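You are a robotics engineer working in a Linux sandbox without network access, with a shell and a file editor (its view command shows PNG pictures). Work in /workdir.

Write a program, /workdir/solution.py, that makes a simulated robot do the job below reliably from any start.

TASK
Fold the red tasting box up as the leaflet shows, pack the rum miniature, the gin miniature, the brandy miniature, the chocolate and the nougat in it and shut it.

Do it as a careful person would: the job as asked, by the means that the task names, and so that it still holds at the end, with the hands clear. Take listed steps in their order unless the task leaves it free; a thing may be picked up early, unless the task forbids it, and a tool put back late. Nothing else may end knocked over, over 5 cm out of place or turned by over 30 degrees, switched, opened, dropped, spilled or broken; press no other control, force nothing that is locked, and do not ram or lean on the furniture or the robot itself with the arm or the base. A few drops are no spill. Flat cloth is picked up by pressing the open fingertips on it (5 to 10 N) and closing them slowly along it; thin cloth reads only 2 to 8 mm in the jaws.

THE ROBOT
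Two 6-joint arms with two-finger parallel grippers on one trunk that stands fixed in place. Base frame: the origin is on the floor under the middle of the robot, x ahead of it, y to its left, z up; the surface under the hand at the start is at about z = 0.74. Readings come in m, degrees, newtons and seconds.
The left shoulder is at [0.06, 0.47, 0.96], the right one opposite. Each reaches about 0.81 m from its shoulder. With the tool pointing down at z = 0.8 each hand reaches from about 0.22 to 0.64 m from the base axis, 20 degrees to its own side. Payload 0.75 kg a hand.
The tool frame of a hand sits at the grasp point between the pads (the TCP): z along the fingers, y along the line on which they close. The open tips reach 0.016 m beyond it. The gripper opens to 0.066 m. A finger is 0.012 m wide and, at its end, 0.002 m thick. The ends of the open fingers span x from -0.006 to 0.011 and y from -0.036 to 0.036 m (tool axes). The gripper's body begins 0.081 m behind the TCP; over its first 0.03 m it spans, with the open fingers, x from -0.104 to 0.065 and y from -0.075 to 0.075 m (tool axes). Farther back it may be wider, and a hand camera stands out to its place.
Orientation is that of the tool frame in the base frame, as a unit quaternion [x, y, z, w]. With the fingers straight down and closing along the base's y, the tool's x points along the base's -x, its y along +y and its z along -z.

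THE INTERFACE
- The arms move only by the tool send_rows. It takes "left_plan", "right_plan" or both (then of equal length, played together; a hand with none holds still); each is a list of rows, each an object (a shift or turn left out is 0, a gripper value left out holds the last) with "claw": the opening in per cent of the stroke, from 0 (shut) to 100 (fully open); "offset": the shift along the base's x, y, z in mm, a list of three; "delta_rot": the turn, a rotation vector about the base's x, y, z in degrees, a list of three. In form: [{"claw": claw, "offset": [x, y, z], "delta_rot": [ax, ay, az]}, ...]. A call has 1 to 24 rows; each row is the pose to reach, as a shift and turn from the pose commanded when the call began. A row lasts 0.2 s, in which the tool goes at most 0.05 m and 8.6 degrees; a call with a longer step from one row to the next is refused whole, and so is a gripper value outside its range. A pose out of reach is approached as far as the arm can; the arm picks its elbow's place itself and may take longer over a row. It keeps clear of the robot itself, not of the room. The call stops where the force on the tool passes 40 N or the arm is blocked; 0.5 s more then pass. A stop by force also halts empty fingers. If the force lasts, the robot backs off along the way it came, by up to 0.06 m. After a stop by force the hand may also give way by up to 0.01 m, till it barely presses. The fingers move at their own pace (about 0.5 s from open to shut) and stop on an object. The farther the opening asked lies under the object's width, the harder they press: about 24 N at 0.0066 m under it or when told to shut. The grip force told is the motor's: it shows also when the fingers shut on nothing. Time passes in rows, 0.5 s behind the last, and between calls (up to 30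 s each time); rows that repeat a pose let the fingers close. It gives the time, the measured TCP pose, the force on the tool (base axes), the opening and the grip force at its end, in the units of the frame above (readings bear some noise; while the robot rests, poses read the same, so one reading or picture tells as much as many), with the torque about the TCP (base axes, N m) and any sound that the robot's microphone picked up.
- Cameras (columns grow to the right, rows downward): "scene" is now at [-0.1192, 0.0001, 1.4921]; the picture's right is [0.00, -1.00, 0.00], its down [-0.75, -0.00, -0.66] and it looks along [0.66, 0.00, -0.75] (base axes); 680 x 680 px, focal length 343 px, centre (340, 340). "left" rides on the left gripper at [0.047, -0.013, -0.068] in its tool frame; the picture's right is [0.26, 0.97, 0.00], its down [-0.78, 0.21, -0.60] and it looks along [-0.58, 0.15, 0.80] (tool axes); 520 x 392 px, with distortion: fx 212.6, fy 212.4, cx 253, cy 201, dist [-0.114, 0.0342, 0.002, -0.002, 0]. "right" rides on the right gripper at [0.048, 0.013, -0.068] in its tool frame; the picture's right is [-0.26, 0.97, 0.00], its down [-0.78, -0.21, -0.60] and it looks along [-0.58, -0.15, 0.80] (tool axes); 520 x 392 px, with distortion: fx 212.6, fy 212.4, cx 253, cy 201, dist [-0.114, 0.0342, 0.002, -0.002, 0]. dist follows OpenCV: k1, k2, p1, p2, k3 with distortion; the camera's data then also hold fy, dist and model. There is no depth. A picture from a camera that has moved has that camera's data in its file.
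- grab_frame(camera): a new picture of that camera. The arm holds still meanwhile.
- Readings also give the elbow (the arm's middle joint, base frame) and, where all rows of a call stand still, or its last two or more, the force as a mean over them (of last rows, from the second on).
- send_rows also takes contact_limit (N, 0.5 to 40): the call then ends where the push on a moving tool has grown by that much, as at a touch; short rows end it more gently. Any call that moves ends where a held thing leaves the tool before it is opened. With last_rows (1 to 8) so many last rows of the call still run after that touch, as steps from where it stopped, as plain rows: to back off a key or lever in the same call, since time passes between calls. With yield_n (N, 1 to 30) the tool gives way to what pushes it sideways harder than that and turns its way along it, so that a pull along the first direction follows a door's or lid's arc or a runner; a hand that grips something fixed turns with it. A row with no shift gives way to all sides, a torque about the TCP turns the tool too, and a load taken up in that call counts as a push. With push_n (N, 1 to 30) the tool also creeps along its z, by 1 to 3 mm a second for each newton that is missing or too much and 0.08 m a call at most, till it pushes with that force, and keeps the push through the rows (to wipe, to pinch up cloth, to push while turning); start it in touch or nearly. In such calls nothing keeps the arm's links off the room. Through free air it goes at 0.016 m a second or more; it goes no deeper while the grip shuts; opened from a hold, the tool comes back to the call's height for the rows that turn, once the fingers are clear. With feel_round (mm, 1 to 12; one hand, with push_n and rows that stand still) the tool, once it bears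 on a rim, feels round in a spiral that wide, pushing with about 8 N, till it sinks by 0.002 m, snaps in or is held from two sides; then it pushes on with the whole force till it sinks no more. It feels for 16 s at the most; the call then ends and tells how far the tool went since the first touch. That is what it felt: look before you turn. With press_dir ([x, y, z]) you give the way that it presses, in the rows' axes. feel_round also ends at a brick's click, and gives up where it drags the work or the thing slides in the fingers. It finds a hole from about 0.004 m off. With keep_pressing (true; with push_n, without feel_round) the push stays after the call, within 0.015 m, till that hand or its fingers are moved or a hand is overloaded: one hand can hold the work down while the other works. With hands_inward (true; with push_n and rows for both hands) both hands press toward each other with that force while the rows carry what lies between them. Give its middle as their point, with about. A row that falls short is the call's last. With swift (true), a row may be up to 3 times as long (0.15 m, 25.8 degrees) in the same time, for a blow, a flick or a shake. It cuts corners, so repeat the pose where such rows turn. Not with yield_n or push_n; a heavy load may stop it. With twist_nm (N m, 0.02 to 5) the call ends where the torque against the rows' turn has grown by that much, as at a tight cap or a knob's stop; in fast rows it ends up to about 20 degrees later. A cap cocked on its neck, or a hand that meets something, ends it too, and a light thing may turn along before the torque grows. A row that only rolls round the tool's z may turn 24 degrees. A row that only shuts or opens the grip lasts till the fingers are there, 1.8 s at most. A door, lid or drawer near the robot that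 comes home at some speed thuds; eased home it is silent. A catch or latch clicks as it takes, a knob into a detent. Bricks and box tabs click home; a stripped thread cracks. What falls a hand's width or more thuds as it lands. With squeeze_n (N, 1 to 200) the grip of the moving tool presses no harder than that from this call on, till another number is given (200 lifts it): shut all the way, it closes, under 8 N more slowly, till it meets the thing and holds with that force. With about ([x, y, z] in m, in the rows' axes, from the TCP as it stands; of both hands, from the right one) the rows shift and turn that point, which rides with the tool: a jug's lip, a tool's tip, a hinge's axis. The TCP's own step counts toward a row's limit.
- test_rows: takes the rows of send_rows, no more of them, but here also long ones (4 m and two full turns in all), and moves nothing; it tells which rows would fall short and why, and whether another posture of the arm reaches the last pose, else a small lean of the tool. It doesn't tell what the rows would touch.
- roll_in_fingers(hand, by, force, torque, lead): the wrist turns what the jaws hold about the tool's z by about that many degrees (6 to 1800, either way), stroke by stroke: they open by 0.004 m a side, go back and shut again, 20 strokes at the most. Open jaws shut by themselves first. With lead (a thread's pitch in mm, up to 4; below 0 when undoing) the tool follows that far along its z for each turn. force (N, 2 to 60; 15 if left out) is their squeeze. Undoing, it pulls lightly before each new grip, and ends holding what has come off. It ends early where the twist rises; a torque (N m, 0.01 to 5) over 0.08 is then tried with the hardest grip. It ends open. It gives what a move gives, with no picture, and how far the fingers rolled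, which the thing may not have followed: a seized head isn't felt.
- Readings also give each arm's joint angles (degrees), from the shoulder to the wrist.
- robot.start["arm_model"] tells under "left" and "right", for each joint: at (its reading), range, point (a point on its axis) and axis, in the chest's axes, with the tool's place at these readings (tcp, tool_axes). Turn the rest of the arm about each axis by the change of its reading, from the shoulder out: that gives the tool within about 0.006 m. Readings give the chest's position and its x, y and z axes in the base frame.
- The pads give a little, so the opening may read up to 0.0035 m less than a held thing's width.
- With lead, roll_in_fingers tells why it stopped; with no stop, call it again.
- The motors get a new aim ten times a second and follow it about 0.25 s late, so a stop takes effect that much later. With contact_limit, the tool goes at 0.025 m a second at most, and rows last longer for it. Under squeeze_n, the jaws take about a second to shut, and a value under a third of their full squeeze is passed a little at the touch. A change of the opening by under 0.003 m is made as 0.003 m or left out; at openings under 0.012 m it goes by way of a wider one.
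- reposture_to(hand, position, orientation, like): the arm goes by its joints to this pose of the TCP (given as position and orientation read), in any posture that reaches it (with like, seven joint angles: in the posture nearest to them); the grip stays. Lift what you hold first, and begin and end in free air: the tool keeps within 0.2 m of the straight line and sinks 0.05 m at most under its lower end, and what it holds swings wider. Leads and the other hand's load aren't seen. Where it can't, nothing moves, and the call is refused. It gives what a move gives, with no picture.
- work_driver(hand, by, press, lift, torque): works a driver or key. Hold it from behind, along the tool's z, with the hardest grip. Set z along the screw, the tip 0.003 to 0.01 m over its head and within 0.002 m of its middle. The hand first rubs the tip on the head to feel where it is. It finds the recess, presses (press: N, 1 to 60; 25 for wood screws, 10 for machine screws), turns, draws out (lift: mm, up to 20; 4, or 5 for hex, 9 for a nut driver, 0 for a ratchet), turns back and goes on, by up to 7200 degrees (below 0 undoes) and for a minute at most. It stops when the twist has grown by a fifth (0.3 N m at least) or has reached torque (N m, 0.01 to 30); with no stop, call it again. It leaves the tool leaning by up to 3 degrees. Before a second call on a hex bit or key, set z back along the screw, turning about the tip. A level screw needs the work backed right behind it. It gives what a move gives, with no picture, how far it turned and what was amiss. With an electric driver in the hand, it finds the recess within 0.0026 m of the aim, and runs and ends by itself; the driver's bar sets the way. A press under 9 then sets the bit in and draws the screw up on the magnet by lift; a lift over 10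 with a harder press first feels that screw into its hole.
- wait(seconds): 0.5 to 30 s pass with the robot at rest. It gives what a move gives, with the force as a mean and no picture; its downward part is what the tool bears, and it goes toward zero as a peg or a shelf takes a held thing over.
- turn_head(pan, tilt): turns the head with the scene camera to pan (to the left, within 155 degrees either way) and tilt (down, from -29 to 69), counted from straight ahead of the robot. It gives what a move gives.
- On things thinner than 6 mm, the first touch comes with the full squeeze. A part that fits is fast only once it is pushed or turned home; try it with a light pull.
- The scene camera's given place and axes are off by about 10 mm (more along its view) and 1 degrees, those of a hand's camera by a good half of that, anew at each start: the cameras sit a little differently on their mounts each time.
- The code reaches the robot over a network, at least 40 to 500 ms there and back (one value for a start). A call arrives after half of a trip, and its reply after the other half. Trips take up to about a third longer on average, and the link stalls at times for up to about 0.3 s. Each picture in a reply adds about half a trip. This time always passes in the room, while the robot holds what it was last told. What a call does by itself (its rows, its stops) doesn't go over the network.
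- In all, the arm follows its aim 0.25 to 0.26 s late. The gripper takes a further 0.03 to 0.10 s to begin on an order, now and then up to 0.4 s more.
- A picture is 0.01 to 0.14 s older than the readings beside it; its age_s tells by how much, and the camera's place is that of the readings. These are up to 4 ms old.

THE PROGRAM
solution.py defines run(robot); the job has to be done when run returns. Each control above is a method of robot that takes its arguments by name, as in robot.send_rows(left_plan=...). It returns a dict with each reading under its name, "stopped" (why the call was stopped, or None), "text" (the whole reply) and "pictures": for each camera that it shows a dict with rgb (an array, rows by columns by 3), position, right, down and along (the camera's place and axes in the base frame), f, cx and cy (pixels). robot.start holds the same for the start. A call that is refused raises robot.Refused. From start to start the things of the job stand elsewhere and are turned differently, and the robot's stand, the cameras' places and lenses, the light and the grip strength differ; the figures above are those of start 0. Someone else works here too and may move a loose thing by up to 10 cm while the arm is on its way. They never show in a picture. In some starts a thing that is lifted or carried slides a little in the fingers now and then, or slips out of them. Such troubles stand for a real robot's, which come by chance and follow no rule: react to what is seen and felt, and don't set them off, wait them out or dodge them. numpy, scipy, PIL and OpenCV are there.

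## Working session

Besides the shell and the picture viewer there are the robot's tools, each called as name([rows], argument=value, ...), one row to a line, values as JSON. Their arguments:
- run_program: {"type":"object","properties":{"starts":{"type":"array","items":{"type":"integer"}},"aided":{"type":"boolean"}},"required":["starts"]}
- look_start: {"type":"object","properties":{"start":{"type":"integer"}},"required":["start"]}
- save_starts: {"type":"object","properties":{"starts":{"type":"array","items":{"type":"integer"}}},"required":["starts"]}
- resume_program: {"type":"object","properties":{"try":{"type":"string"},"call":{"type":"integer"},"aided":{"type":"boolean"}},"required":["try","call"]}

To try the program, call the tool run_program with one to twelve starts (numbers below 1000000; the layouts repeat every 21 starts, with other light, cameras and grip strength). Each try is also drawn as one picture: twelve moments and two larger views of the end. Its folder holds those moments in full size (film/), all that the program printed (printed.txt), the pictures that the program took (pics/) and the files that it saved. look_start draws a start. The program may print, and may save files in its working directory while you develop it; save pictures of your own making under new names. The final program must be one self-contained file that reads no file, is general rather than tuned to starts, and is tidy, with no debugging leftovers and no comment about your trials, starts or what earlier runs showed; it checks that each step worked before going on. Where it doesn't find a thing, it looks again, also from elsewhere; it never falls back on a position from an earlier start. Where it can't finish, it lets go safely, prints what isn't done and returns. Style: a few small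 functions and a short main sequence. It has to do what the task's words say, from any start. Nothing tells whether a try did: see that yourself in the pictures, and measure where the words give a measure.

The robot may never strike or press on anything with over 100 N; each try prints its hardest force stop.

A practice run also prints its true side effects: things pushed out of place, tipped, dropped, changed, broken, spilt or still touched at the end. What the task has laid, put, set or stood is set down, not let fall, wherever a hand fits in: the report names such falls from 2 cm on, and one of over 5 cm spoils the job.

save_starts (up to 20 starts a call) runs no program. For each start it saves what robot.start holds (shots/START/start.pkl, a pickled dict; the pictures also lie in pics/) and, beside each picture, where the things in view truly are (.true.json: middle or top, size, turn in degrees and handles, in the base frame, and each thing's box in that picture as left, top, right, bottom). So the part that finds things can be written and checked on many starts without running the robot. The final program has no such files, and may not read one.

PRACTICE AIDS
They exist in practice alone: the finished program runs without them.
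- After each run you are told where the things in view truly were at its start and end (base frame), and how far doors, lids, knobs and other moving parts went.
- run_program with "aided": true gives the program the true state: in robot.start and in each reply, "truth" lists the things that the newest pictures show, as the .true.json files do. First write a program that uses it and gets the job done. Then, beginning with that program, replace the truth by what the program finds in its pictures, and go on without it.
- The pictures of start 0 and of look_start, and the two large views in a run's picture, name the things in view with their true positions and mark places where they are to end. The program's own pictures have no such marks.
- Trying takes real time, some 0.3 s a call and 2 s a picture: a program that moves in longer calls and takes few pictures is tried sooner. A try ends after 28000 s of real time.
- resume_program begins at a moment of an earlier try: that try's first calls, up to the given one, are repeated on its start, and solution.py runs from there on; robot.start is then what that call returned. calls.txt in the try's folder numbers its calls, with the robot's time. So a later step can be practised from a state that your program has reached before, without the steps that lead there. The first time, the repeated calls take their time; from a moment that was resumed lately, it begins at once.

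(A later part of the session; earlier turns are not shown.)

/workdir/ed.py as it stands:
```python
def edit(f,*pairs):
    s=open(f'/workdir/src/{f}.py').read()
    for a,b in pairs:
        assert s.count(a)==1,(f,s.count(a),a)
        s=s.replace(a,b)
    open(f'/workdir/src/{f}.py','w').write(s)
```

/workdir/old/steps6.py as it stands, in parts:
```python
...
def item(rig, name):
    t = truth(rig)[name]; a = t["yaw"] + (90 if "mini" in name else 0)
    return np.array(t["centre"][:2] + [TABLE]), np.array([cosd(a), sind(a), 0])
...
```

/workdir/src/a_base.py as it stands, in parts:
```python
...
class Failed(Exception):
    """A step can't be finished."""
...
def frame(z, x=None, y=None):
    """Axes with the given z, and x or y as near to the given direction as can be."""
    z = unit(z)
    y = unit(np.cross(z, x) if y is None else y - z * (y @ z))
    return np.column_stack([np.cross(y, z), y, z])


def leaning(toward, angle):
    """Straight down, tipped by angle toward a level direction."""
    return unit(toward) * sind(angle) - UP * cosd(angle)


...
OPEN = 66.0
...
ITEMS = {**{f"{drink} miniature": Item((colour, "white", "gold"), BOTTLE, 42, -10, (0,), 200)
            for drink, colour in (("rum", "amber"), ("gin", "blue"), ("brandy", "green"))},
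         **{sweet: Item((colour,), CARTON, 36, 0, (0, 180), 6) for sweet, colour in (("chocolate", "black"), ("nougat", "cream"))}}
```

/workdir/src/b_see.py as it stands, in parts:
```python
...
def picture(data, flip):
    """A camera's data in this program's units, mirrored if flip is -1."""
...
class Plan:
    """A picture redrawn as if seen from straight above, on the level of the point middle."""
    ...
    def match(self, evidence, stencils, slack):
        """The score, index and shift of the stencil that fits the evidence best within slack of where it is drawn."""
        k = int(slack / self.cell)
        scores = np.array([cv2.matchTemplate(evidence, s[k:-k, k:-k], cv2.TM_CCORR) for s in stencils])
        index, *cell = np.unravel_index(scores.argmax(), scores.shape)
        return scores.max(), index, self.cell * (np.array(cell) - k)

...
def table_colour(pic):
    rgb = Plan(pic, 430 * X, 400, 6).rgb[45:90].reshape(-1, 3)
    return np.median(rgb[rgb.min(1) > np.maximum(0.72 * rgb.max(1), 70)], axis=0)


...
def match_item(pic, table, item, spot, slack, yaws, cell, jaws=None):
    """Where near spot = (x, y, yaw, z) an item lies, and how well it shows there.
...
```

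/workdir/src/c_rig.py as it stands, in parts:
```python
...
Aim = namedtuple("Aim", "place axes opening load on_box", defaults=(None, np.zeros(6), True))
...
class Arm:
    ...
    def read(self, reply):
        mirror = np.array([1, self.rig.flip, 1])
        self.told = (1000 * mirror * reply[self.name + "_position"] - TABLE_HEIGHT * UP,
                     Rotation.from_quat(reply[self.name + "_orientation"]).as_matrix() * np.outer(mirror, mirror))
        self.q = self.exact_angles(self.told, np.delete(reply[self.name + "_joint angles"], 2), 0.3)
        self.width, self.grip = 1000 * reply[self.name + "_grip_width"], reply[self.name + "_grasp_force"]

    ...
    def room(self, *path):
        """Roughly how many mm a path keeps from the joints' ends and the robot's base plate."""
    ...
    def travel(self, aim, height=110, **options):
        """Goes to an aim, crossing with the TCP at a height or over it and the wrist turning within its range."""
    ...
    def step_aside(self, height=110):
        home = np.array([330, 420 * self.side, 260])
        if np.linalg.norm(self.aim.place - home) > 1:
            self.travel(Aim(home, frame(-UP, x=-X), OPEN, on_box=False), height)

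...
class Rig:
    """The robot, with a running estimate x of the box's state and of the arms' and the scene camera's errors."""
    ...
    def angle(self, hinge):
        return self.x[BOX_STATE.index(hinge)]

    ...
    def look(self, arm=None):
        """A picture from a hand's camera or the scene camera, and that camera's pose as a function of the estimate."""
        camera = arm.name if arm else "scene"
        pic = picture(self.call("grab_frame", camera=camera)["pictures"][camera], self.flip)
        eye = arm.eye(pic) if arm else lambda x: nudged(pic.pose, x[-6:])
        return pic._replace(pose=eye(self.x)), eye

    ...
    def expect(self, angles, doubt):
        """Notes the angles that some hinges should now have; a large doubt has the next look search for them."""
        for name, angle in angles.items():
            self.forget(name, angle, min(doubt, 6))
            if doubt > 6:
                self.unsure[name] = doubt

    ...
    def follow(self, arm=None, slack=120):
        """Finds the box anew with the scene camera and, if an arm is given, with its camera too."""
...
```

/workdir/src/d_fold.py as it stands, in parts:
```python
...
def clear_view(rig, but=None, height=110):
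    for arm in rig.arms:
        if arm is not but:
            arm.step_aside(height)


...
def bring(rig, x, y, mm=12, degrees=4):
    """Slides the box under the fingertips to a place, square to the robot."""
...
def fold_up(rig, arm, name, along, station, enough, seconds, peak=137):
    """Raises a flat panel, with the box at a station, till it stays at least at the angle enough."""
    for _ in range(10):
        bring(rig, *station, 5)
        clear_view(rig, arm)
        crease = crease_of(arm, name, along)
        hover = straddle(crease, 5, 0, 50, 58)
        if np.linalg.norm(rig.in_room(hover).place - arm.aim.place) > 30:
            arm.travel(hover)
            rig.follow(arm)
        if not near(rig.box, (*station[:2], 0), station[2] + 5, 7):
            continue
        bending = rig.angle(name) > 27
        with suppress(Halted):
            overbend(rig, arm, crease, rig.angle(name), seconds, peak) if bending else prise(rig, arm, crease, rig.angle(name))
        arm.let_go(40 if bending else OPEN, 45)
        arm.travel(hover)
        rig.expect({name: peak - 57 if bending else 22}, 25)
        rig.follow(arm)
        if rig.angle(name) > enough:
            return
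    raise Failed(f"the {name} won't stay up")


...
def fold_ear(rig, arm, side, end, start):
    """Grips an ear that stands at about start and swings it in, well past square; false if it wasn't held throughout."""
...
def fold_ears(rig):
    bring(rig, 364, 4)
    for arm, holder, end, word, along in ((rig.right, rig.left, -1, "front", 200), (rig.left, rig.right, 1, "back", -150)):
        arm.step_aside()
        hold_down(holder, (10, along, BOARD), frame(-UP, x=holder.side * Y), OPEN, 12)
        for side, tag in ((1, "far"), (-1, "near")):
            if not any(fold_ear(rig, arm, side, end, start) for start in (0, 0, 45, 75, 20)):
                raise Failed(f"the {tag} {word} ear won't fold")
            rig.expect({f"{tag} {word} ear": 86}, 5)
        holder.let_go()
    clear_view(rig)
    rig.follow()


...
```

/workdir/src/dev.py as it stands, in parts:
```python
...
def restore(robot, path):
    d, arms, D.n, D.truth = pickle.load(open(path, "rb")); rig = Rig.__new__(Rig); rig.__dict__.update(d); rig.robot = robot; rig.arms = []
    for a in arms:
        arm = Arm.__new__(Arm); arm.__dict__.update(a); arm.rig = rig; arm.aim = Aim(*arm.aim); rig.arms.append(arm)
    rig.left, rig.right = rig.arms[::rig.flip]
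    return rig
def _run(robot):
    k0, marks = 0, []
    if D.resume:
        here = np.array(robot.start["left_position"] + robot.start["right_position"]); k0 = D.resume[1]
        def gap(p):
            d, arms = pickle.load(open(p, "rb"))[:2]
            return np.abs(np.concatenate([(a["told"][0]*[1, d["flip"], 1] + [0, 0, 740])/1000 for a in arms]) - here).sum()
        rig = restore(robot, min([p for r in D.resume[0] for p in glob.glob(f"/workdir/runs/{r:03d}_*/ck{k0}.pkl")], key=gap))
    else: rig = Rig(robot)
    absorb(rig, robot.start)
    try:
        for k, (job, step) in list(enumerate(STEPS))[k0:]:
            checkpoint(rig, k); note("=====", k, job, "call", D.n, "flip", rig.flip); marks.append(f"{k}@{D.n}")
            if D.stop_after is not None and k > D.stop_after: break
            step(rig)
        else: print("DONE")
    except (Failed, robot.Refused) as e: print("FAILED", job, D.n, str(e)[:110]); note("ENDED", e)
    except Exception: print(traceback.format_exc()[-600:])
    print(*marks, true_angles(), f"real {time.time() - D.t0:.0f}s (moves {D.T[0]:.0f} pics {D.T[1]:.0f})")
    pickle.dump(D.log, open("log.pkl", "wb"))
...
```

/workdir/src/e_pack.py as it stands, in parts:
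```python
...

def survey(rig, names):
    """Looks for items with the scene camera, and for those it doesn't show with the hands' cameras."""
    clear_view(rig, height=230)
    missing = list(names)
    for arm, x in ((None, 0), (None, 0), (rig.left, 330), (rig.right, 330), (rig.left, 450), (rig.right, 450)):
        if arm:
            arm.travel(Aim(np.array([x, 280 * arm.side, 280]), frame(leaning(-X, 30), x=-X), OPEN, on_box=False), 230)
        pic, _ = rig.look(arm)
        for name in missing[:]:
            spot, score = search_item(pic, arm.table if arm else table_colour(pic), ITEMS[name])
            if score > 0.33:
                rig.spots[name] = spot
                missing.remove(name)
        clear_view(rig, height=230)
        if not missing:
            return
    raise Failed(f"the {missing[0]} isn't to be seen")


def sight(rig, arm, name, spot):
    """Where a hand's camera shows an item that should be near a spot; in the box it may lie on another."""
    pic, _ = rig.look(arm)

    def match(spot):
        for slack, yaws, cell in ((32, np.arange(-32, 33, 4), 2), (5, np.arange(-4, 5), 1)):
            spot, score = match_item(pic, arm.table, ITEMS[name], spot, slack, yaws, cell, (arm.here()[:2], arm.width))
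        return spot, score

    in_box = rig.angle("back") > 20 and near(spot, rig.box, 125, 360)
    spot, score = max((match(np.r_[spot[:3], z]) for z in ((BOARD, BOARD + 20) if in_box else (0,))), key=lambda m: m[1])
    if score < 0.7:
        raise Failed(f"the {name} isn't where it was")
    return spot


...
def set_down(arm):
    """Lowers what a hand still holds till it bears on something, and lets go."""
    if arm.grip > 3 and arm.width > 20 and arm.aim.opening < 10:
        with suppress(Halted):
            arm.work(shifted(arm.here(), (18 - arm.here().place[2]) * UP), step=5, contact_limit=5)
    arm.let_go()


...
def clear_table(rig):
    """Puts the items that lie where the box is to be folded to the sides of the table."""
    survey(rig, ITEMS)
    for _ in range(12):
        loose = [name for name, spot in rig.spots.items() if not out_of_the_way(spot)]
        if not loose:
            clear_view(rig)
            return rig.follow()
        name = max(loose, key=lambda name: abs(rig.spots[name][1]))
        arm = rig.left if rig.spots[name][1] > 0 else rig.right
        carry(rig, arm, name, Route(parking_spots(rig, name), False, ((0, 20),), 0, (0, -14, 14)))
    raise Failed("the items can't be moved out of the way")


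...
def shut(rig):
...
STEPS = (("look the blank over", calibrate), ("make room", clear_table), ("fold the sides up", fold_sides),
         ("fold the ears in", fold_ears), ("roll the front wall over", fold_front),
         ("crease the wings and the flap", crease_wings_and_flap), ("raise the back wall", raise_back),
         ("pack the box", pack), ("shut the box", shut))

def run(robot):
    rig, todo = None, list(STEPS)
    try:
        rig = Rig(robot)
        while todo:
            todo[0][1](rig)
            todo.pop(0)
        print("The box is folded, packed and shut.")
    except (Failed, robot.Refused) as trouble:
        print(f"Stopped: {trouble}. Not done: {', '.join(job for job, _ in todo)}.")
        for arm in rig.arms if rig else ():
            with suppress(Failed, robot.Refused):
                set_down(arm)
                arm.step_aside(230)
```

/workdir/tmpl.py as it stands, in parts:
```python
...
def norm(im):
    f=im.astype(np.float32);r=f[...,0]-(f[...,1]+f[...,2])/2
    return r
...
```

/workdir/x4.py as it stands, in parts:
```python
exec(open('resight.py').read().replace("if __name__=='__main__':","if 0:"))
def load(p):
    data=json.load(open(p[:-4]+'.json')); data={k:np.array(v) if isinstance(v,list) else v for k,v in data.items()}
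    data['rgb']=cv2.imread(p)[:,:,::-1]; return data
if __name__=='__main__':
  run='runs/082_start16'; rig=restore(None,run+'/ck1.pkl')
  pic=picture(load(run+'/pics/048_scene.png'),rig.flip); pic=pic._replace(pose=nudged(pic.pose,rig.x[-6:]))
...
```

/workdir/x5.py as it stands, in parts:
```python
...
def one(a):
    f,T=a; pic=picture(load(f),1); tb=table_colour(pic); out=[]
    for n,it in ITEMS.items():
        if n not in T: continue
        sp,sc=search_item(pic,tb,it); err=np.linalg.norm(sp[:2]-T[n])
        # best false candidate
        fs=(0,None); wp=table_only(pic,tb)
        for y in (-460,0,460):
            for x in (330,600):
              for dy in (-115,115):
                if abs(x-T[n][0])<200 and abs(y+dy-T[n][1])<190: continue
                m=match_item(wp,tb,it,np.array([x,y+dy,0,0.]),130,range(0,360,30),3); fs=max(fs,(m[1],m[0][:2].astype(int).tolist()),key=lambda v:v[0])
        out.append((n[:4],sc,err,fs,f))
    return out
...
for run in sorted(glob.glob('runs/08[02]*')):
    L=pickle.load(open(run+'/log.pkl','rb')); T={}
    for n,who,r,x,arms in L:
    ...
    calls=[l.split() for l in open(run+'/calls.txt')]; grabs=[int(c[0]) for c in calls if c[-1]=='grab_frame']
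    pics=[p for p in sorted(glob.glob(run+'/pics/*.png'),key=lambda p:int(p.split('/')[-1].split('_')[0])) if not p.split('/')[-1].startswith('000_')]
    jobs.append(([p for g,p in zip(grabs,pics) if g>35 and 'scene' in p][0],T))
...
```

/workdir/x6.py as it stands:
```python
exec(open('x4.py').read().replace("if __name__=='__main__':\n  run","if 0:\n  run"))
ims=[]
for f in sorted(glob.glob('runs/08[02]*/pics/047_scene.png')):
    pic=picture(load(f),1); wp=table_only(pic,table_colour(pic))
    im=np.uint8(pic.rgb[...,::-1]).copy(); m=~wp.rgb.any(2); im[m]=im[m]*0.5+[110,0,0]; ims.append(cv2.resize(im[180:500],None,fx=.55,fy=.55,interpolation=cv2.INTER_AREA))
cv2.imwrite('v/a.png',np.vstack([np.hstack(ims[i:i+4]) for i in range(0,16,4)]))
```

View /workdir/v/a.png

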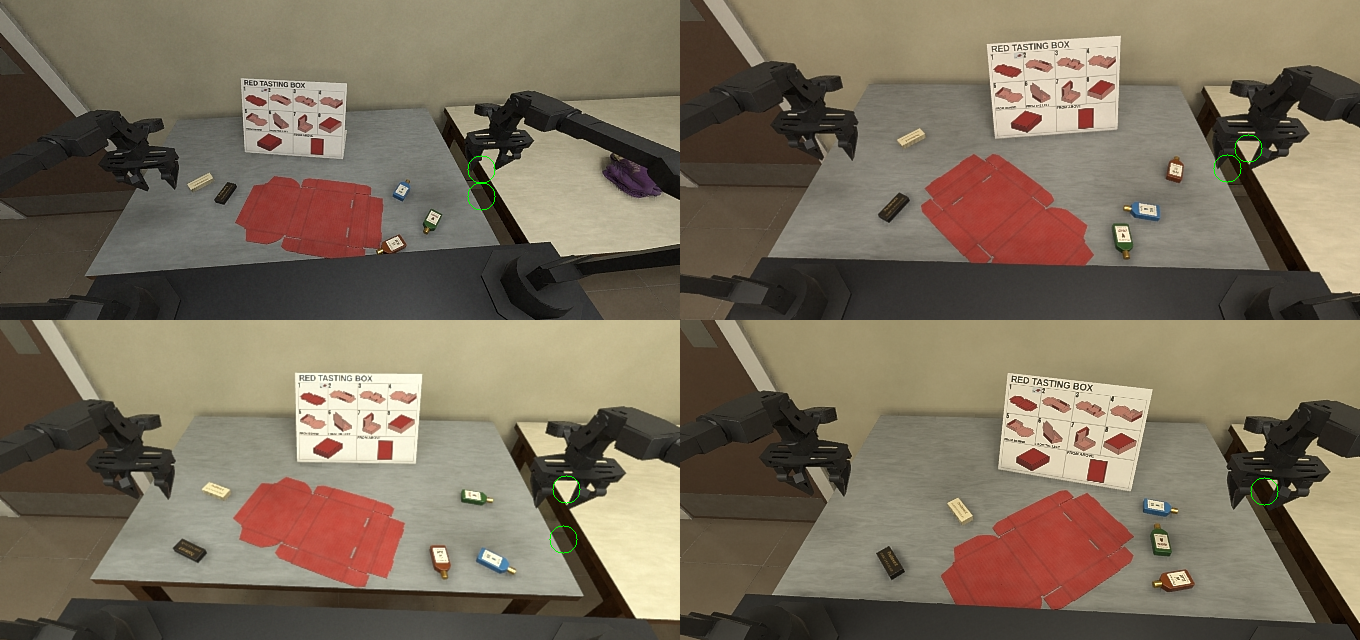

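```bash
cd /workdir && python3 - <<'E'
from ed import edit
edit('b_see',('''def search_item(pic, table, item):
    """The best place for an item on the whole table, and how well it shows there."""
    found = []
''','''def table_only(pic, table):
    """A picture in which all that lies beyond the table's edges is blanked."""
    r, g, b = np.moveaxis(np.log((cv2.blur(pic.rgb, (3, 3)) + 1) / table), 2, 0)
    top = np.uint8((np.hypot(r - g, b - g) < 0.08) & (np.abs(g) < 0.4) | (r - g > 0.6))
    patches, _ = cv2.findContours(cv2.morphologyEx(top, cv2.MORPH_OPEN, np.ones((5, 5))), cv2.RETR_EXTERNAL, cv2.CHAIN_APPROX_NONE)
    mask = np.zeros_like(top)
    for patch in sorted(patches, key=cv2.contourArea)[-1:]:
        cv2.fillConvexPoly(mask, cv2.convexHull(patch), 1)
    return pic._replace(rgb=pic.rgb * mask[..., None])


def search_item(pic, table, item):
    """The best place for an item on the whole table, and how well it shows there."""
    pic, found = table_only(pic, table), []
'''))
E
./mk; python3 x6.py && OMP_NUM_THREADS=1 python3 x5.py
```

```text
rum  scores [0.4, 0.48, 0.49, 0.51, 0.51, 0.51] max err 41 false [(0.16, [591, -321], '1'), (0.16, [609, -476], '16'), (0.18, [681, -255], '32'), (0.19, [513, -524], '7'), (0.24, [297, -208], '0'), (0.25, [282, -244], '21')] weakest runs/080_start13/pics/047_scene.png
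gin  scores [0.56, 0.59, 0.6, 0.6, 0.61, 0.62] max err 47 false [(0.17, [591, -375], '26'), (0.18, [507, -363], '5'), (0.18, [681, -255], '32'), (0.19, [393, -497], '13'), (0.2, [303, -279], '29'), (0.33, [582, -449], '7')] weakest runs/080_start13/pics/047_scene.png
bran scores [0.46, 0.51, 0.52, 0.53, 0.55, 0.61] max err 46 false [(0.16, [540, -339], '13'), (0.17, [459, -336], '26'), (0.17, [609, -476], '16'), (0.19, [399, -474], '1'), (0.2, [336, -252], '15'), (0.2, [570, -282], '29')] weakest runs/080_start5/pics/047_scene.png
choc scores [0.74, 0.74, 0.76, 0.76, 0.77, 0.77] max err 856 false [(0.57, [615, -614], '2'), (0.58, [477, 554], '14'), (0.58, [636, -596], '1'), (0.61, [456, 557], '16'), (0.61, [606, -605], '29'), (0.64, [201, -611], '9')] weakest runs/080_start9/pics/047_scene.png
noug scores [0.44, 0.46, 0.48, 0.51, 0.53, 0.54] max err 55 false [(0.16, [534, -450], '21'), (0.17, [390, -447], '7'), (0.18, [246, -411], '13'), (0.18, [549, -363], '5'), (0.2, [588, 581], '9'), (0.21, [651, 557], '14')] weakest runs/082_start16/pics/047_scene.png
```

View /workdir/v/a.png

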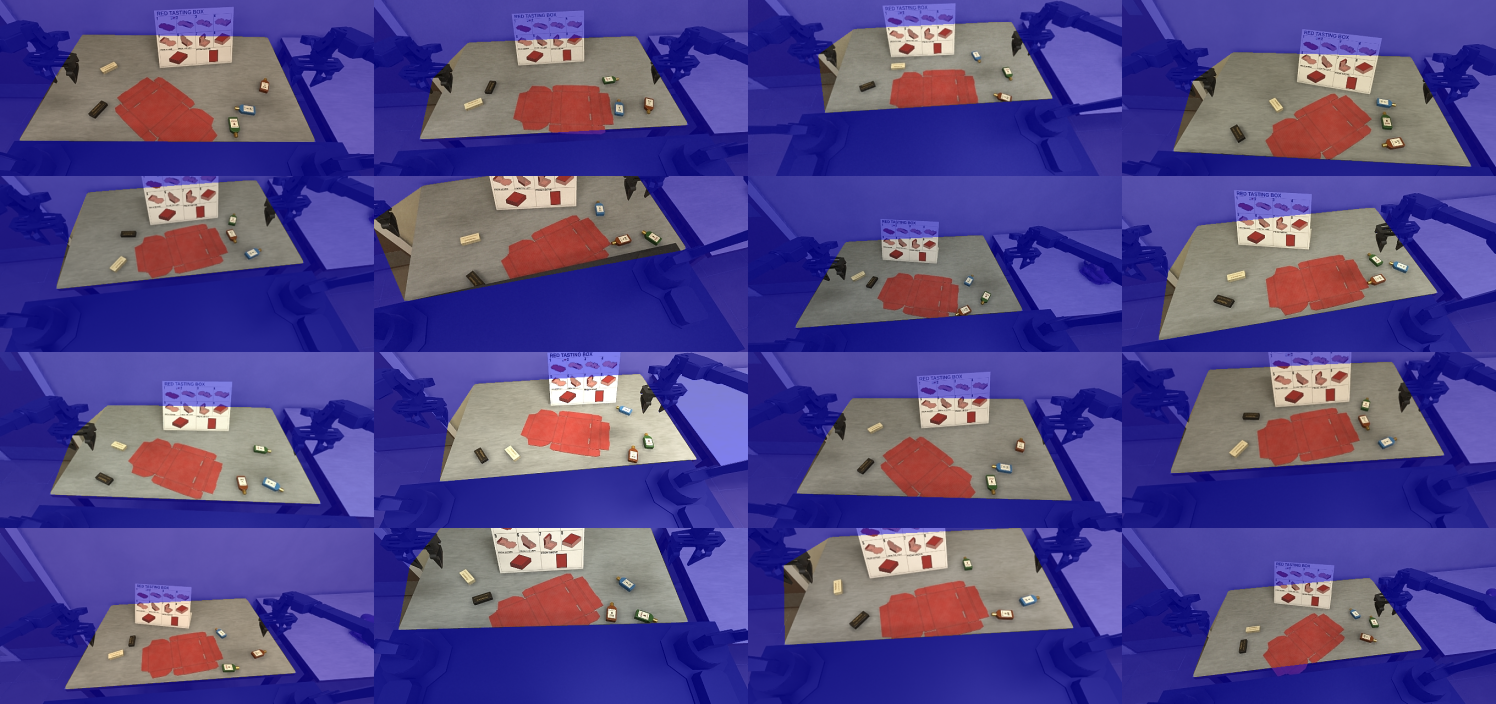

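```bash
cd /workdir && python3 - <<'E'
from ed import edit
edit('b_see',('''    """A picture in which all that lies beyond the table's edges is blanked."""''','''    """A picture in which all that lies beyond the table's edges is as black as the robot."""'''),
('''    return pic._replace(rgb=pic.rgb * mask[..., None])''','''    return pic._replace(rgb=np.where(mask[..., None], pic.rgb, 0.28 * table))'''))
E
./mk; OMP_NUM_THREADS=1 python3 x5.py
```

```text
rum  scores [0.4, 0.48, 0.49, 0.51, 0.51, 0.51] max err 41 false [(0.16, [591, -321], '1'), (0.16, [609, -476], '16'), (0.18, [681, -255], '32'), (0.19, [513, -524], '7'), (0.24, [297, -208], '0'), (0.25, [282, -244], '21')] weakest runs/080_start13/pics/047_scene.png
gin  scores [0.56, 0.59, 0.6, 0.6, 0.61, 0.62] max err 47 false [(0.17, [591, -375], '26'), (0.18, [507, -363], '5'), (0.18, [681, -255], '32'), (0.19, [393, -497], '13'), (0.2, [303, -279], '29'), (0.33, [582, -449], '7')] weakest runs/080_start13/pics/047_scene.png
bran scores [0.46, 0.51, 0.52, 0.53, 0.55, 0.61] max err 46 false [(0.16, [540, -339], '13'), (0.17, [459, -336], '26'), (0.17, [609, -476], '16'), (0.19, [399, -474], '1'), (0.2, [336, -252], '15'), (0.2, [570, -282], '29')] weakest runs/080_start5/pics/047_scene.png
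choc scores [0.59, 0.74, 0.76, 0.76, 0.77, 0.77] max err 47 false [(0.42, [648, -626], '7'), (0.43, [429, 560], '13'), (0.43, [609, -590], '26'), (0.45, [615, -617], '16'), (0.46, [618, 638], '9'), (0.46, [642, 623], '32')] weakest runs/080_start9/pics/047_scene.png
noug scores [0.44, 0.46, 0.48, 0.51, 0.53, 0.54] max err 55 false [(0.16, [534, -450], '21'), (0.17, [390, -447], '7'), (0.18, [246, -411], '13'), (0.18, [549, -363], '5'), (0.2, [588, 581], '9'), (0.21, [651, 557], '14')] weakest runs/082_start16/pics/047_scene.png
```

```bash
cd /workdir && python3 - <<'E'
from ed import edit
edit('b_see',('''    """The best place for an item on the whole table, and how well it shows there."""''','''    """An item's place on the table, or None. Black has to match better, since the robot's fingers are black too."""'''),
('''    return max(found, key=lambda match: match[1])''','''    spot, score = max(found, key=lambda match: match[1])
    return spot if score > (0.52 if "black" in item.colours else 0.34) else None'''))
edit('e_pack',('''            spot, score = search_item(pic, arm.table if arm else table_colour(pic), ITEMS[name])
            if score > 0.33:
''','''            spot = search_item(pic, arm.table if arm else table_colour(pic), ITEMS[name])
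            if spot is not None:
'''))
E
./mk; ls runs/082_start14/pics | tail -14 | tr '\n' ' '
cat > x7.py <<'E'
exec(open('x4.py').read().replace("if __name__=='__main__':\n  run","if 0:\n  run"))
ims=[]
for run in ('runs/082_start14','runs/082_start16'):
    rig=restore(None,run+'/ck1.pkl')
    T={}
    for n,who,r,x,arms in pickle.load(open(run+'/log.pkl','rb')): T.update({t['name']:np.array(t['centre'][:2])*1000*[1,rig.flip] for t in r.get('truth',[]) if 'centre' in t})
    fs=[p for p in sorted(glob.glob(run+'/pics/*.png')) if 'scene' not in p][-4:]
    for f in fs:
        arm=[a for a in rig.arms if a.name in f][0]; pic=picture(load(f),rig.flip); wp=table_only(pic,arm.table)
        ims.append(cv2.resize(np.uint8(wp.rgb[...,::-1]),None,fx=.6,fy=.6))
        s=f[-13:]
        for n,it in ITEMS.items():
            sp=search_item(pic,arm.table,it); s+=f' {n[:4]} '+('-' if sp is None else '%.0f'%np.linalg.norm(sp[:2]-T[n]))
        print(s)
cv2.imwrite('v/a.png',np.vstack([np.hstack(ims[i:i+4]) for i in (0,4)]))
E
OMP_NUM_THREADS=1 python3 x7.py
```

```text
044_right.json 044_right.png 047_scene.json 047_scene.png 048_scene.json 048_scene.png 051_left.json 051_left.png 055_right.json 055_right.png 059_left.json 059_left.png 063_right.json 063_right.png /051_left.png rum  - gin  - bran - choc 11 noug 20
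055_right.png rum  - gin  - bran - choc - noug -
/059_left.png rum  - gin  - bran - choc 4 noug 10
063_right.png rum  - gin  33 bran - choc 760 noug -
/050_left.png rum  - gin  - bran - choc 27 noug -
054_right.png rum  - gin  17 bran - choc - noug -
/058_left.png rum  - gin  - bran - choc 24 noug -
062_right.png rum  15 gin  12 bran 18 choc - noug -
```

View /workdir/v/a.png

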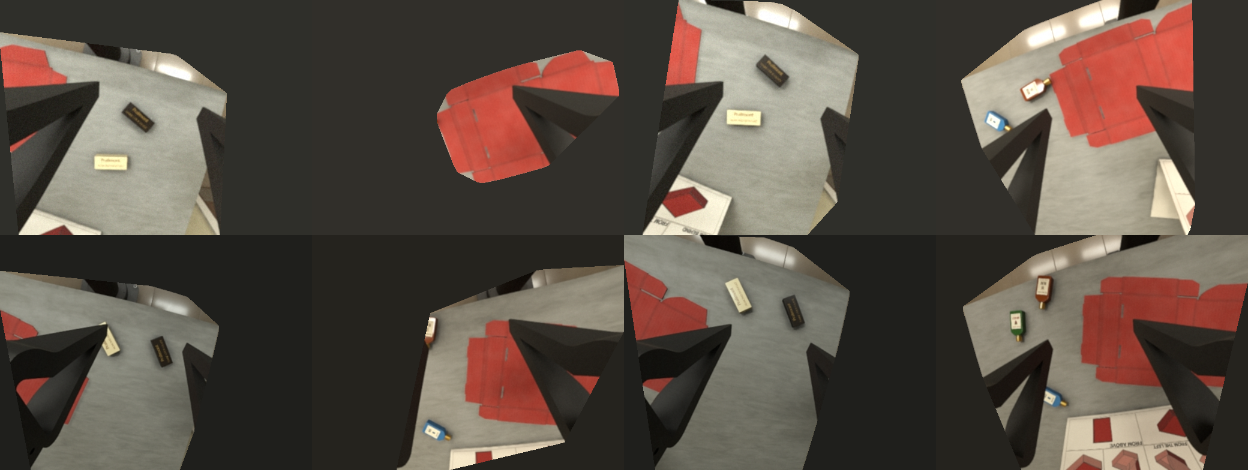

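```bash
cd /workdir && cat > x7.py <<'E'
exec(open('x4.py').read().replace("if __name__=='__main__':\n  run","if 0:\n  run"))
for run in ('runs/082_start14','runs/082_start16'):
    rig=restore(None,run+'/ck1.pkl')
    T={}
    for n,who,r,x,arms in pickle.load(open(run+'/log.pkl','rb')): T.update({t['name']:np.array(t['centre'][:2])*1000*[1,rig.flip] for t in r.get('truth',[]) if 'centre' in t})
    fs=[p for p in sorted(glob.glob(run+'/pics/*.png')) if 'scene' not in p][-4:]
    for f in fs:
        arm=[a for a in rig.arms if a.name in f][0]; pic=picture(load(f),rig.flip); tb=table_colour(pic)
        s=f[-13:]+f' {arm.table} {tb}'
        for n,it in ITEMS.items():
            if (T[n][1]>0)!=(arm.side>0): continue
            s+=f' | {n[:4]}'
            for t in (arm.table,tb):
                sp,sc=match_item(pic,t,it,np.r_[T[n],0,0],40,range(0,360,10),2); s+=' %.2f'%sc
            c=np.median(Plan(pic,np.r_[sp[:2],19],8,2).rgb.reshape(-1,3),0)
            if n=='nougat': s+=str(np.round(np.log((c+1)/tb),2).tolist())
        print(s)
E
OMP_NUM_THREADS=1 python3 x7.py
```

```text
/051_left.png [170.3 168.4 152.9] [175.2 173.9 158.3] | choc 0.76 0.76 | noug 0.68 0.69[0.3700000047683716, 0.3400000035762787, 0.15000000596046448]
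055_right.png [176.3 169.4 150.3] [174.1 166.3 147.2] | rum  0.22 0.22 | gin  0.03 0.03 | bran 0.37 0.37
/059_left.png [170.3 168.4 152.9] [180.9 180.  164.4] | choc 0.74 0.79 | noug 0.65 0.67[0.3400000035762787, 0.30000001192092896, 0.10999999940395355]
063_right.png [176.3 169.4 150.3] [183.7 175.7 156.3] | rum  0.27 0.26 | gin  0.60 0.60 | bran 0.07 0.07
/050_left.png [113.3 112.8 101.5] [127.3 127.1 115. ] | choc 0.65 0.70 | noug 0.25 0.32[0.46000000834465027, 0.3799999952316284, 0.20000000298023224]
054_right.png [132.5 126.7 110.5] [152.7 146.  127.8] | rum  0.21 0.18 | gin  0.69 0.68 | bran 0.08 0.08
/058_left.png [113.3 112.8 101.5] [125.  125.3 113.3] | choc 0.68 0.77 | noug 0.24 0.36[0.550000011920929, 0.5, 0.38999998569488525]
062_right.png [132.5 126.7 110.5] [133.7 127.6 111.2] | rum  0.45 0.45 | gin  0.53 0.53 | bran 0.53 0.53
```

```bash
cd /workdir && python3 - <<'E'
from ed import edit
edit('b_see',('''    top = np.uint8((np.hypot(r - g, b - g) < 0.08) & (np.abs(g) < 0.4) | (r - g > 0.6))
    patches, _ = cv2.findContours(cv2.morphologyEx(top, cv2.MORPH_OPEN, np.ones((5, 5))), cv2.RETR_EXTERNAL, cv2.CHAIN_APPROX_NONE)
    mask = np.zeros_like(top)
    for patch in sorted(patches, key=cv2.contourArea)[-1:]:
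        cv2.fillConvexPoly(mask, cv2.convexHull(patch), 1)
''','''    top = np.uint8((np.hypot(r - g, b - g) < 0.08) & (np.abs(g) < 0.4) | (r - g > 0.6))
    _, labels = cv2.connectedComponents(cv2.morphologyEx(top, cv2.MORPH_OPEN, np.ones((5, 5))))
    areas = np.r_[0, np.bincount(labels.ravel())[1:]]
    mask = cv2.fillConvexPoly(np.zeros_like(top), cv2.convexHull(cv2.findNonZero(np.uint8(areas[labels] >= areas.max() / 6))), 1)
'''),
('''def search_item(pic, table, item):
    """An item's place on the table, or None. Black has to match better, since the robot's fingers are black too."""
    pic, found = table_only(pic, table), []
''','''def search_item(pic, item):
    """An item's best place on the table, and how sure that is (1 is enough); black is less sure, for the robot is black."""
    table = table_colour(pic)
    pic, found = table_only(pic, table), []
'''),
('''    return spot if score > (0.52 if "black" in item.colours else 0.34) else None''','''    return spot, score / (0.52 if "black" in item.colours else 0.35)'''))
s=open('src/e_pack.py').read()
i=s.index('def survey'); j=s.index('def sight')
s=s[:i]+'''def survey(rig, names):
    """Looks for items with the scene camera, and for those it doesn't show well with the hands' cameras."""
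    clear_view(rig, height=230)
    sure = dict.fromkeys(names, 0.7)
    for arm, x in ((None, 0), (rig.left, 450), (rig.right, 450), (rig.left, 350), (rig.right, 350), (None, 0)):
        if arm:
            arm.travel(Aim(np.array([x, 330 * arm.side, 280]), frame(leaning(-X, 30), x=-X), OPEN, on_box=False), 230)
        pic, _ = rig.look(arm)
        for name in names:
            if sure[name] < 1:
                spot, merit = search_item(pic, ITEMS[name])
                if merit > sure[name]:
                    rig.spots[name], sure[name] = spot, merit
        clear_view(rig, height=230)
        if min(sure.values()) >= 1:
            return
    if min(sure.values()) == 0.7:
        raise Failed(f"the {min(sure, key=sure.get)} isn't to be seen")


'''+s[j:]
open('src/e_pack.py','w').write(s)
E
./mk; sed -i 's/sp,sc=search_item(pic,tb,it)/sp,sc=search_item(pic,it)/' x5.py; OMP_NUM_THREADS=1 python3 x5.py
cat > x7.py <<'E'
exec(open('x4.py').read().replace("if __name__=='__main__':\n  run","if 0:\n  run"))
for run in ('runs/082_start14','runs/082_start16'):
    rig=restore(None,run+'/ck1.pkl')
    T={}
    for n,who,r,x,arms in pickle.load(open(run+'/log.pkl','rb')): T.update({t['name']:np.array(t['centre'][:2])*1000*[1,rig.flip] for t in r.get('truth',[]) if 'centre' in t})
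    for f in [p for p in sorted(glob.glob(run+'/pics/*.png')) if 'scene' not in p][-4:]:
        pic=picture(load(f),rig.flip); s=f[-13:]
        for n,it in ITEMS.items():
            sp,m=search_item(pic,it); s+=f' | {n[:4]} {m:.2f} e{np.linalg.norm(sp[:2]-T[n]):.0f}'
        print(s)
    for a in rig.arms: print([round(a.room(Aim(np.array([x, 330 * a.side, 280]), frame(leaning(-X, 30), x=-X), OPEN, on_box=False))) for x in (350,450)])
E
OMP_NUM_THREADS=1 python3 x7.py
```

```text
rum  scores [1.13, 1.38, 1.39, 1.45, 1.45, 1.47] max err 41 false [(0.16, [609, -476], '16'), (0.18, [681, -255], '32'), (0.24, [297, -208], '0'), (0.25, [282, -244], '21'), (0.27, [255, 381], '7'), (0.3, [237, 420], '26')] weakest runs/080_start13/pics/047_scene.png
gin  scores [1.6, 1.69, 1.7, 1.71, 1.74, 1.78] max err 47 false [(0.17, [591, -375], '26'), (0.18, [507, -363], '5'), (0.18, [681, -255], '32'), (0.19, [393, -497], '13'), (0.2, [303, -279], '29'), (0.33, [582, -449], '7')] weakest runs/080_start13/pics/047_scene.png
bran scores [1.31, 1.44, 1.47, 1.5, 1.57, 1.74] max err 46 false [(0.16, [540, -339], '13'), (0.17, [459, -336], '26'), (0.17, [609, -476], '16'), (0.19, [399, -474], '1'), (0.2, [336, -252], '15'), (0.2, [570, -282], '29')] weakest runs/080_start5/pics/047_scene.png
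choc scores [1.14, 1.42, 1.45, 1.46, 1.48, 1.48] max err 47 false [(0.43, [429, 560], '13'), (0.43, [609, -590], '26'), (0.45, [615, -617], '16'), (0.46, [618, 638], '9'), (0.46, [642, 623], '32'), (0.47, [237, -97], '7')] weakest runs/080_start9/pics/047_scene.png
noug scores [1.25, 1.32, 1.38, 1.46, 1.51, 1.55] max err 55 false [(0.16, [534, -450], '21'), (0.17, [390, -447], '7'), (0.18, [246, -411], '13'), (0.18, [549, -363], '5'), (0.2, [588, 581], '9'), (0.21, [651, 557], '14')] weakest runs/082_start16/pics/047_scene.png
/051_left.png | rum  0.29 e769 | gin  0.29 e937 | bran 0.29 e853 | choc 1.58 e11 | noug 1.98 e20
055_right.png | rum  0.66 e17 | gin  0.35 e158 | bran 1.10 e32 | choc 1.01 e751 | noug 0.53 e418
/059_left.png | rum  0.29 e699 | gin  0.29 e866 | bran 0.29 e784 | choc 1.58 e4 | noug 1.97 e10
063_right.png | rum  0.77 e16 | gin  1.74 e33 | bran 0.58 e105 | choc 1.00 e760 | noug 0.44 e382
[52, 17]
[50, 16]
/050_left.png | rum  0.30 e774 | gin  0.30 e906 | bran 0.30 e888 | choc 1.44 e27 | noug 0.93 e21
054_right.png | rum  0.71 e301 | gin  2.00 e17 | bran 0.71 e229 | choc 0.93 e305 | noug 0.33 e529
/058_left.png | rum  0.26 e641 | gin  0.26 e784 | bran 0.26 e755 | choc 1.53 e24 | noug 1.07 e21
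062_right.png | rum  1.32 e15 | gin  1.57 e12 | bran 1.59 e18 | choc 1.00 e823 | noug 0.47 e601
[54, 19]
[55, 21]
```

```bash
cd /workdir && python3 - <<'E'
from ed import edit
edit('b_see',('(0.52 if "black" in item.colours else 0.35)','(0.62 if "black" in item.colours else 0.35)'))
edit('d_fold',('''    for _ in range(10):
        bring(rig, *station, 5)
''','''    for _ in range(12):
        if rig.angle(name) > enough:
            return
        bring(rig, *station, 5)
'''),('''        rig.follow(arm)
        if rig.angle(name) > enough:
            return
    raise Failed(f"the {name} won't stay up")''','''        rig.follow(arm)
    raise Failed(f"the {name} won't stay up")'''),
('''            if not any(fold_ear(rig, arm, side, end, start) for start in (0, 0, 45, 75, 20)):
                raise Failed(f"the {tag} {word} ear won't fold")
            rig.expect({f"{tag} {word} ear": 86}, 5)
''','''            name = f"{tag} {word} ear"
            if rig.angle(name) < 60 and not any(fold_ear(rig, arm, side, end, start) for start in (0, 0, 45, 75, 20)):
                raise Failed(f"the {name} won't fold")
            rig.expect({name: 86}, 5)
'''))
s=open('src/e_pack.py').read()
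i=s.index('def run(robot)')
s=s[:i]+'''def withdraw(rig):
    for arm in rig.arms:
        with suppress(Failed, rig.robot.Refused):
            set_down(arm)
    for arm in rig.arms:
        with suppress(Failed, rig.robot.Refused):
            arm.step_aside(230)


def attempt(rig, step):
    """Does a step, and if that fails, once more from where things then stand."""
    try:
        step(rig)
    except (Failed, rig.robot.Refused):
        withdraw(rig)
        rig.follow()
        step(rig)


def run(robot):
    rig, todo = None, list(STEPS)
    try:
        rig = Rig(robot)
        while todo:
            attempt(rig, todo[0][1])
            todo.pop(0)
        print("The box is folded, packed and shut.")
    except (Failed, robot.Refused) as trouble:
        if rig:
            withdraw(rig)
        print(f"Stopped: {trouble}. Not done: {', '.join(job for job, _ in todo)}.")
'''
open('src/e_pack.py','w').write(s)
edit('dev',("            step(rig)\n","            attempt(rig, step)\n"))
E
./mk; cat sm.py
```

```text
"""python3 sm.py RUN : per start, the stage lengths, failures, retries."""
import sys,glob,re,collections
for f in sorted(glob.glob(f'runs/{int(sys.argv[1]):03d}_*/trace.txt')):
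    L=open(f).read().split('\n'); print('##',f.split('/')[1],open(f.replace('trace','printed')).read().strip().replace('\n',' ')[-210:])
    k=0; cnt=collections.Counter(); last=None; seq=[]
    for l in L:
        w=l.split()
        if not w: continue
        if w[0]=='=====': seq.append(f'\n   [{w[1]}]'); last=None; continue
        if len(w)>1 and w[1]=='FAILED': seq.append(f'!{w[0]}:{w[2].split("<")[0]}:'+re.sub(r'stopped in row \d+ |\(the read.*|the force on the tool passed its limit at|; the comm.*','',' '.join(w[3:]))[:48]); continue
        if 'out of reach' in l and last!='oor': seq.append(f'OOR{w[0]}({re.search(r"(left|right) hand out",l)[1][0]})'); last='oor'; continue
        if 'heard' in l: seq.append(f'<{w[0]} '+re.search('heard: ([a-z, ]*)',l)[1]+'>')
        if len(w)>1 and w[1]=='SIGHT' and w[2]=='none': seq.append(f'nosight{w[0]}')
        if len(w)>1:
            for key,ch in (('prise','p'),('overbend','O'),('fold_ear<','e'),('raise_front','rf'),('roll_over','ro'),('latch','L'),('take','t'),('put','u'),('swing','sw'),('tuck_w','tw'),('tuck_f','tf'),('bring','b')):
                if key in w[1] or (key=='fold_ear<' and w[1].endswith('fold_ear')):
                    if ch=='b' and not w[1].startswith('bring') : break
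                    if last!=ch and 'out of reach' not in l: seq.append(ch); last=ch
                    break
            else:
                if w[1]=='FIT' and last in('p','O','b'): last=None
    print(' '.join(seq).replace('\n    [0] ','').replace('\n   ',''))
```

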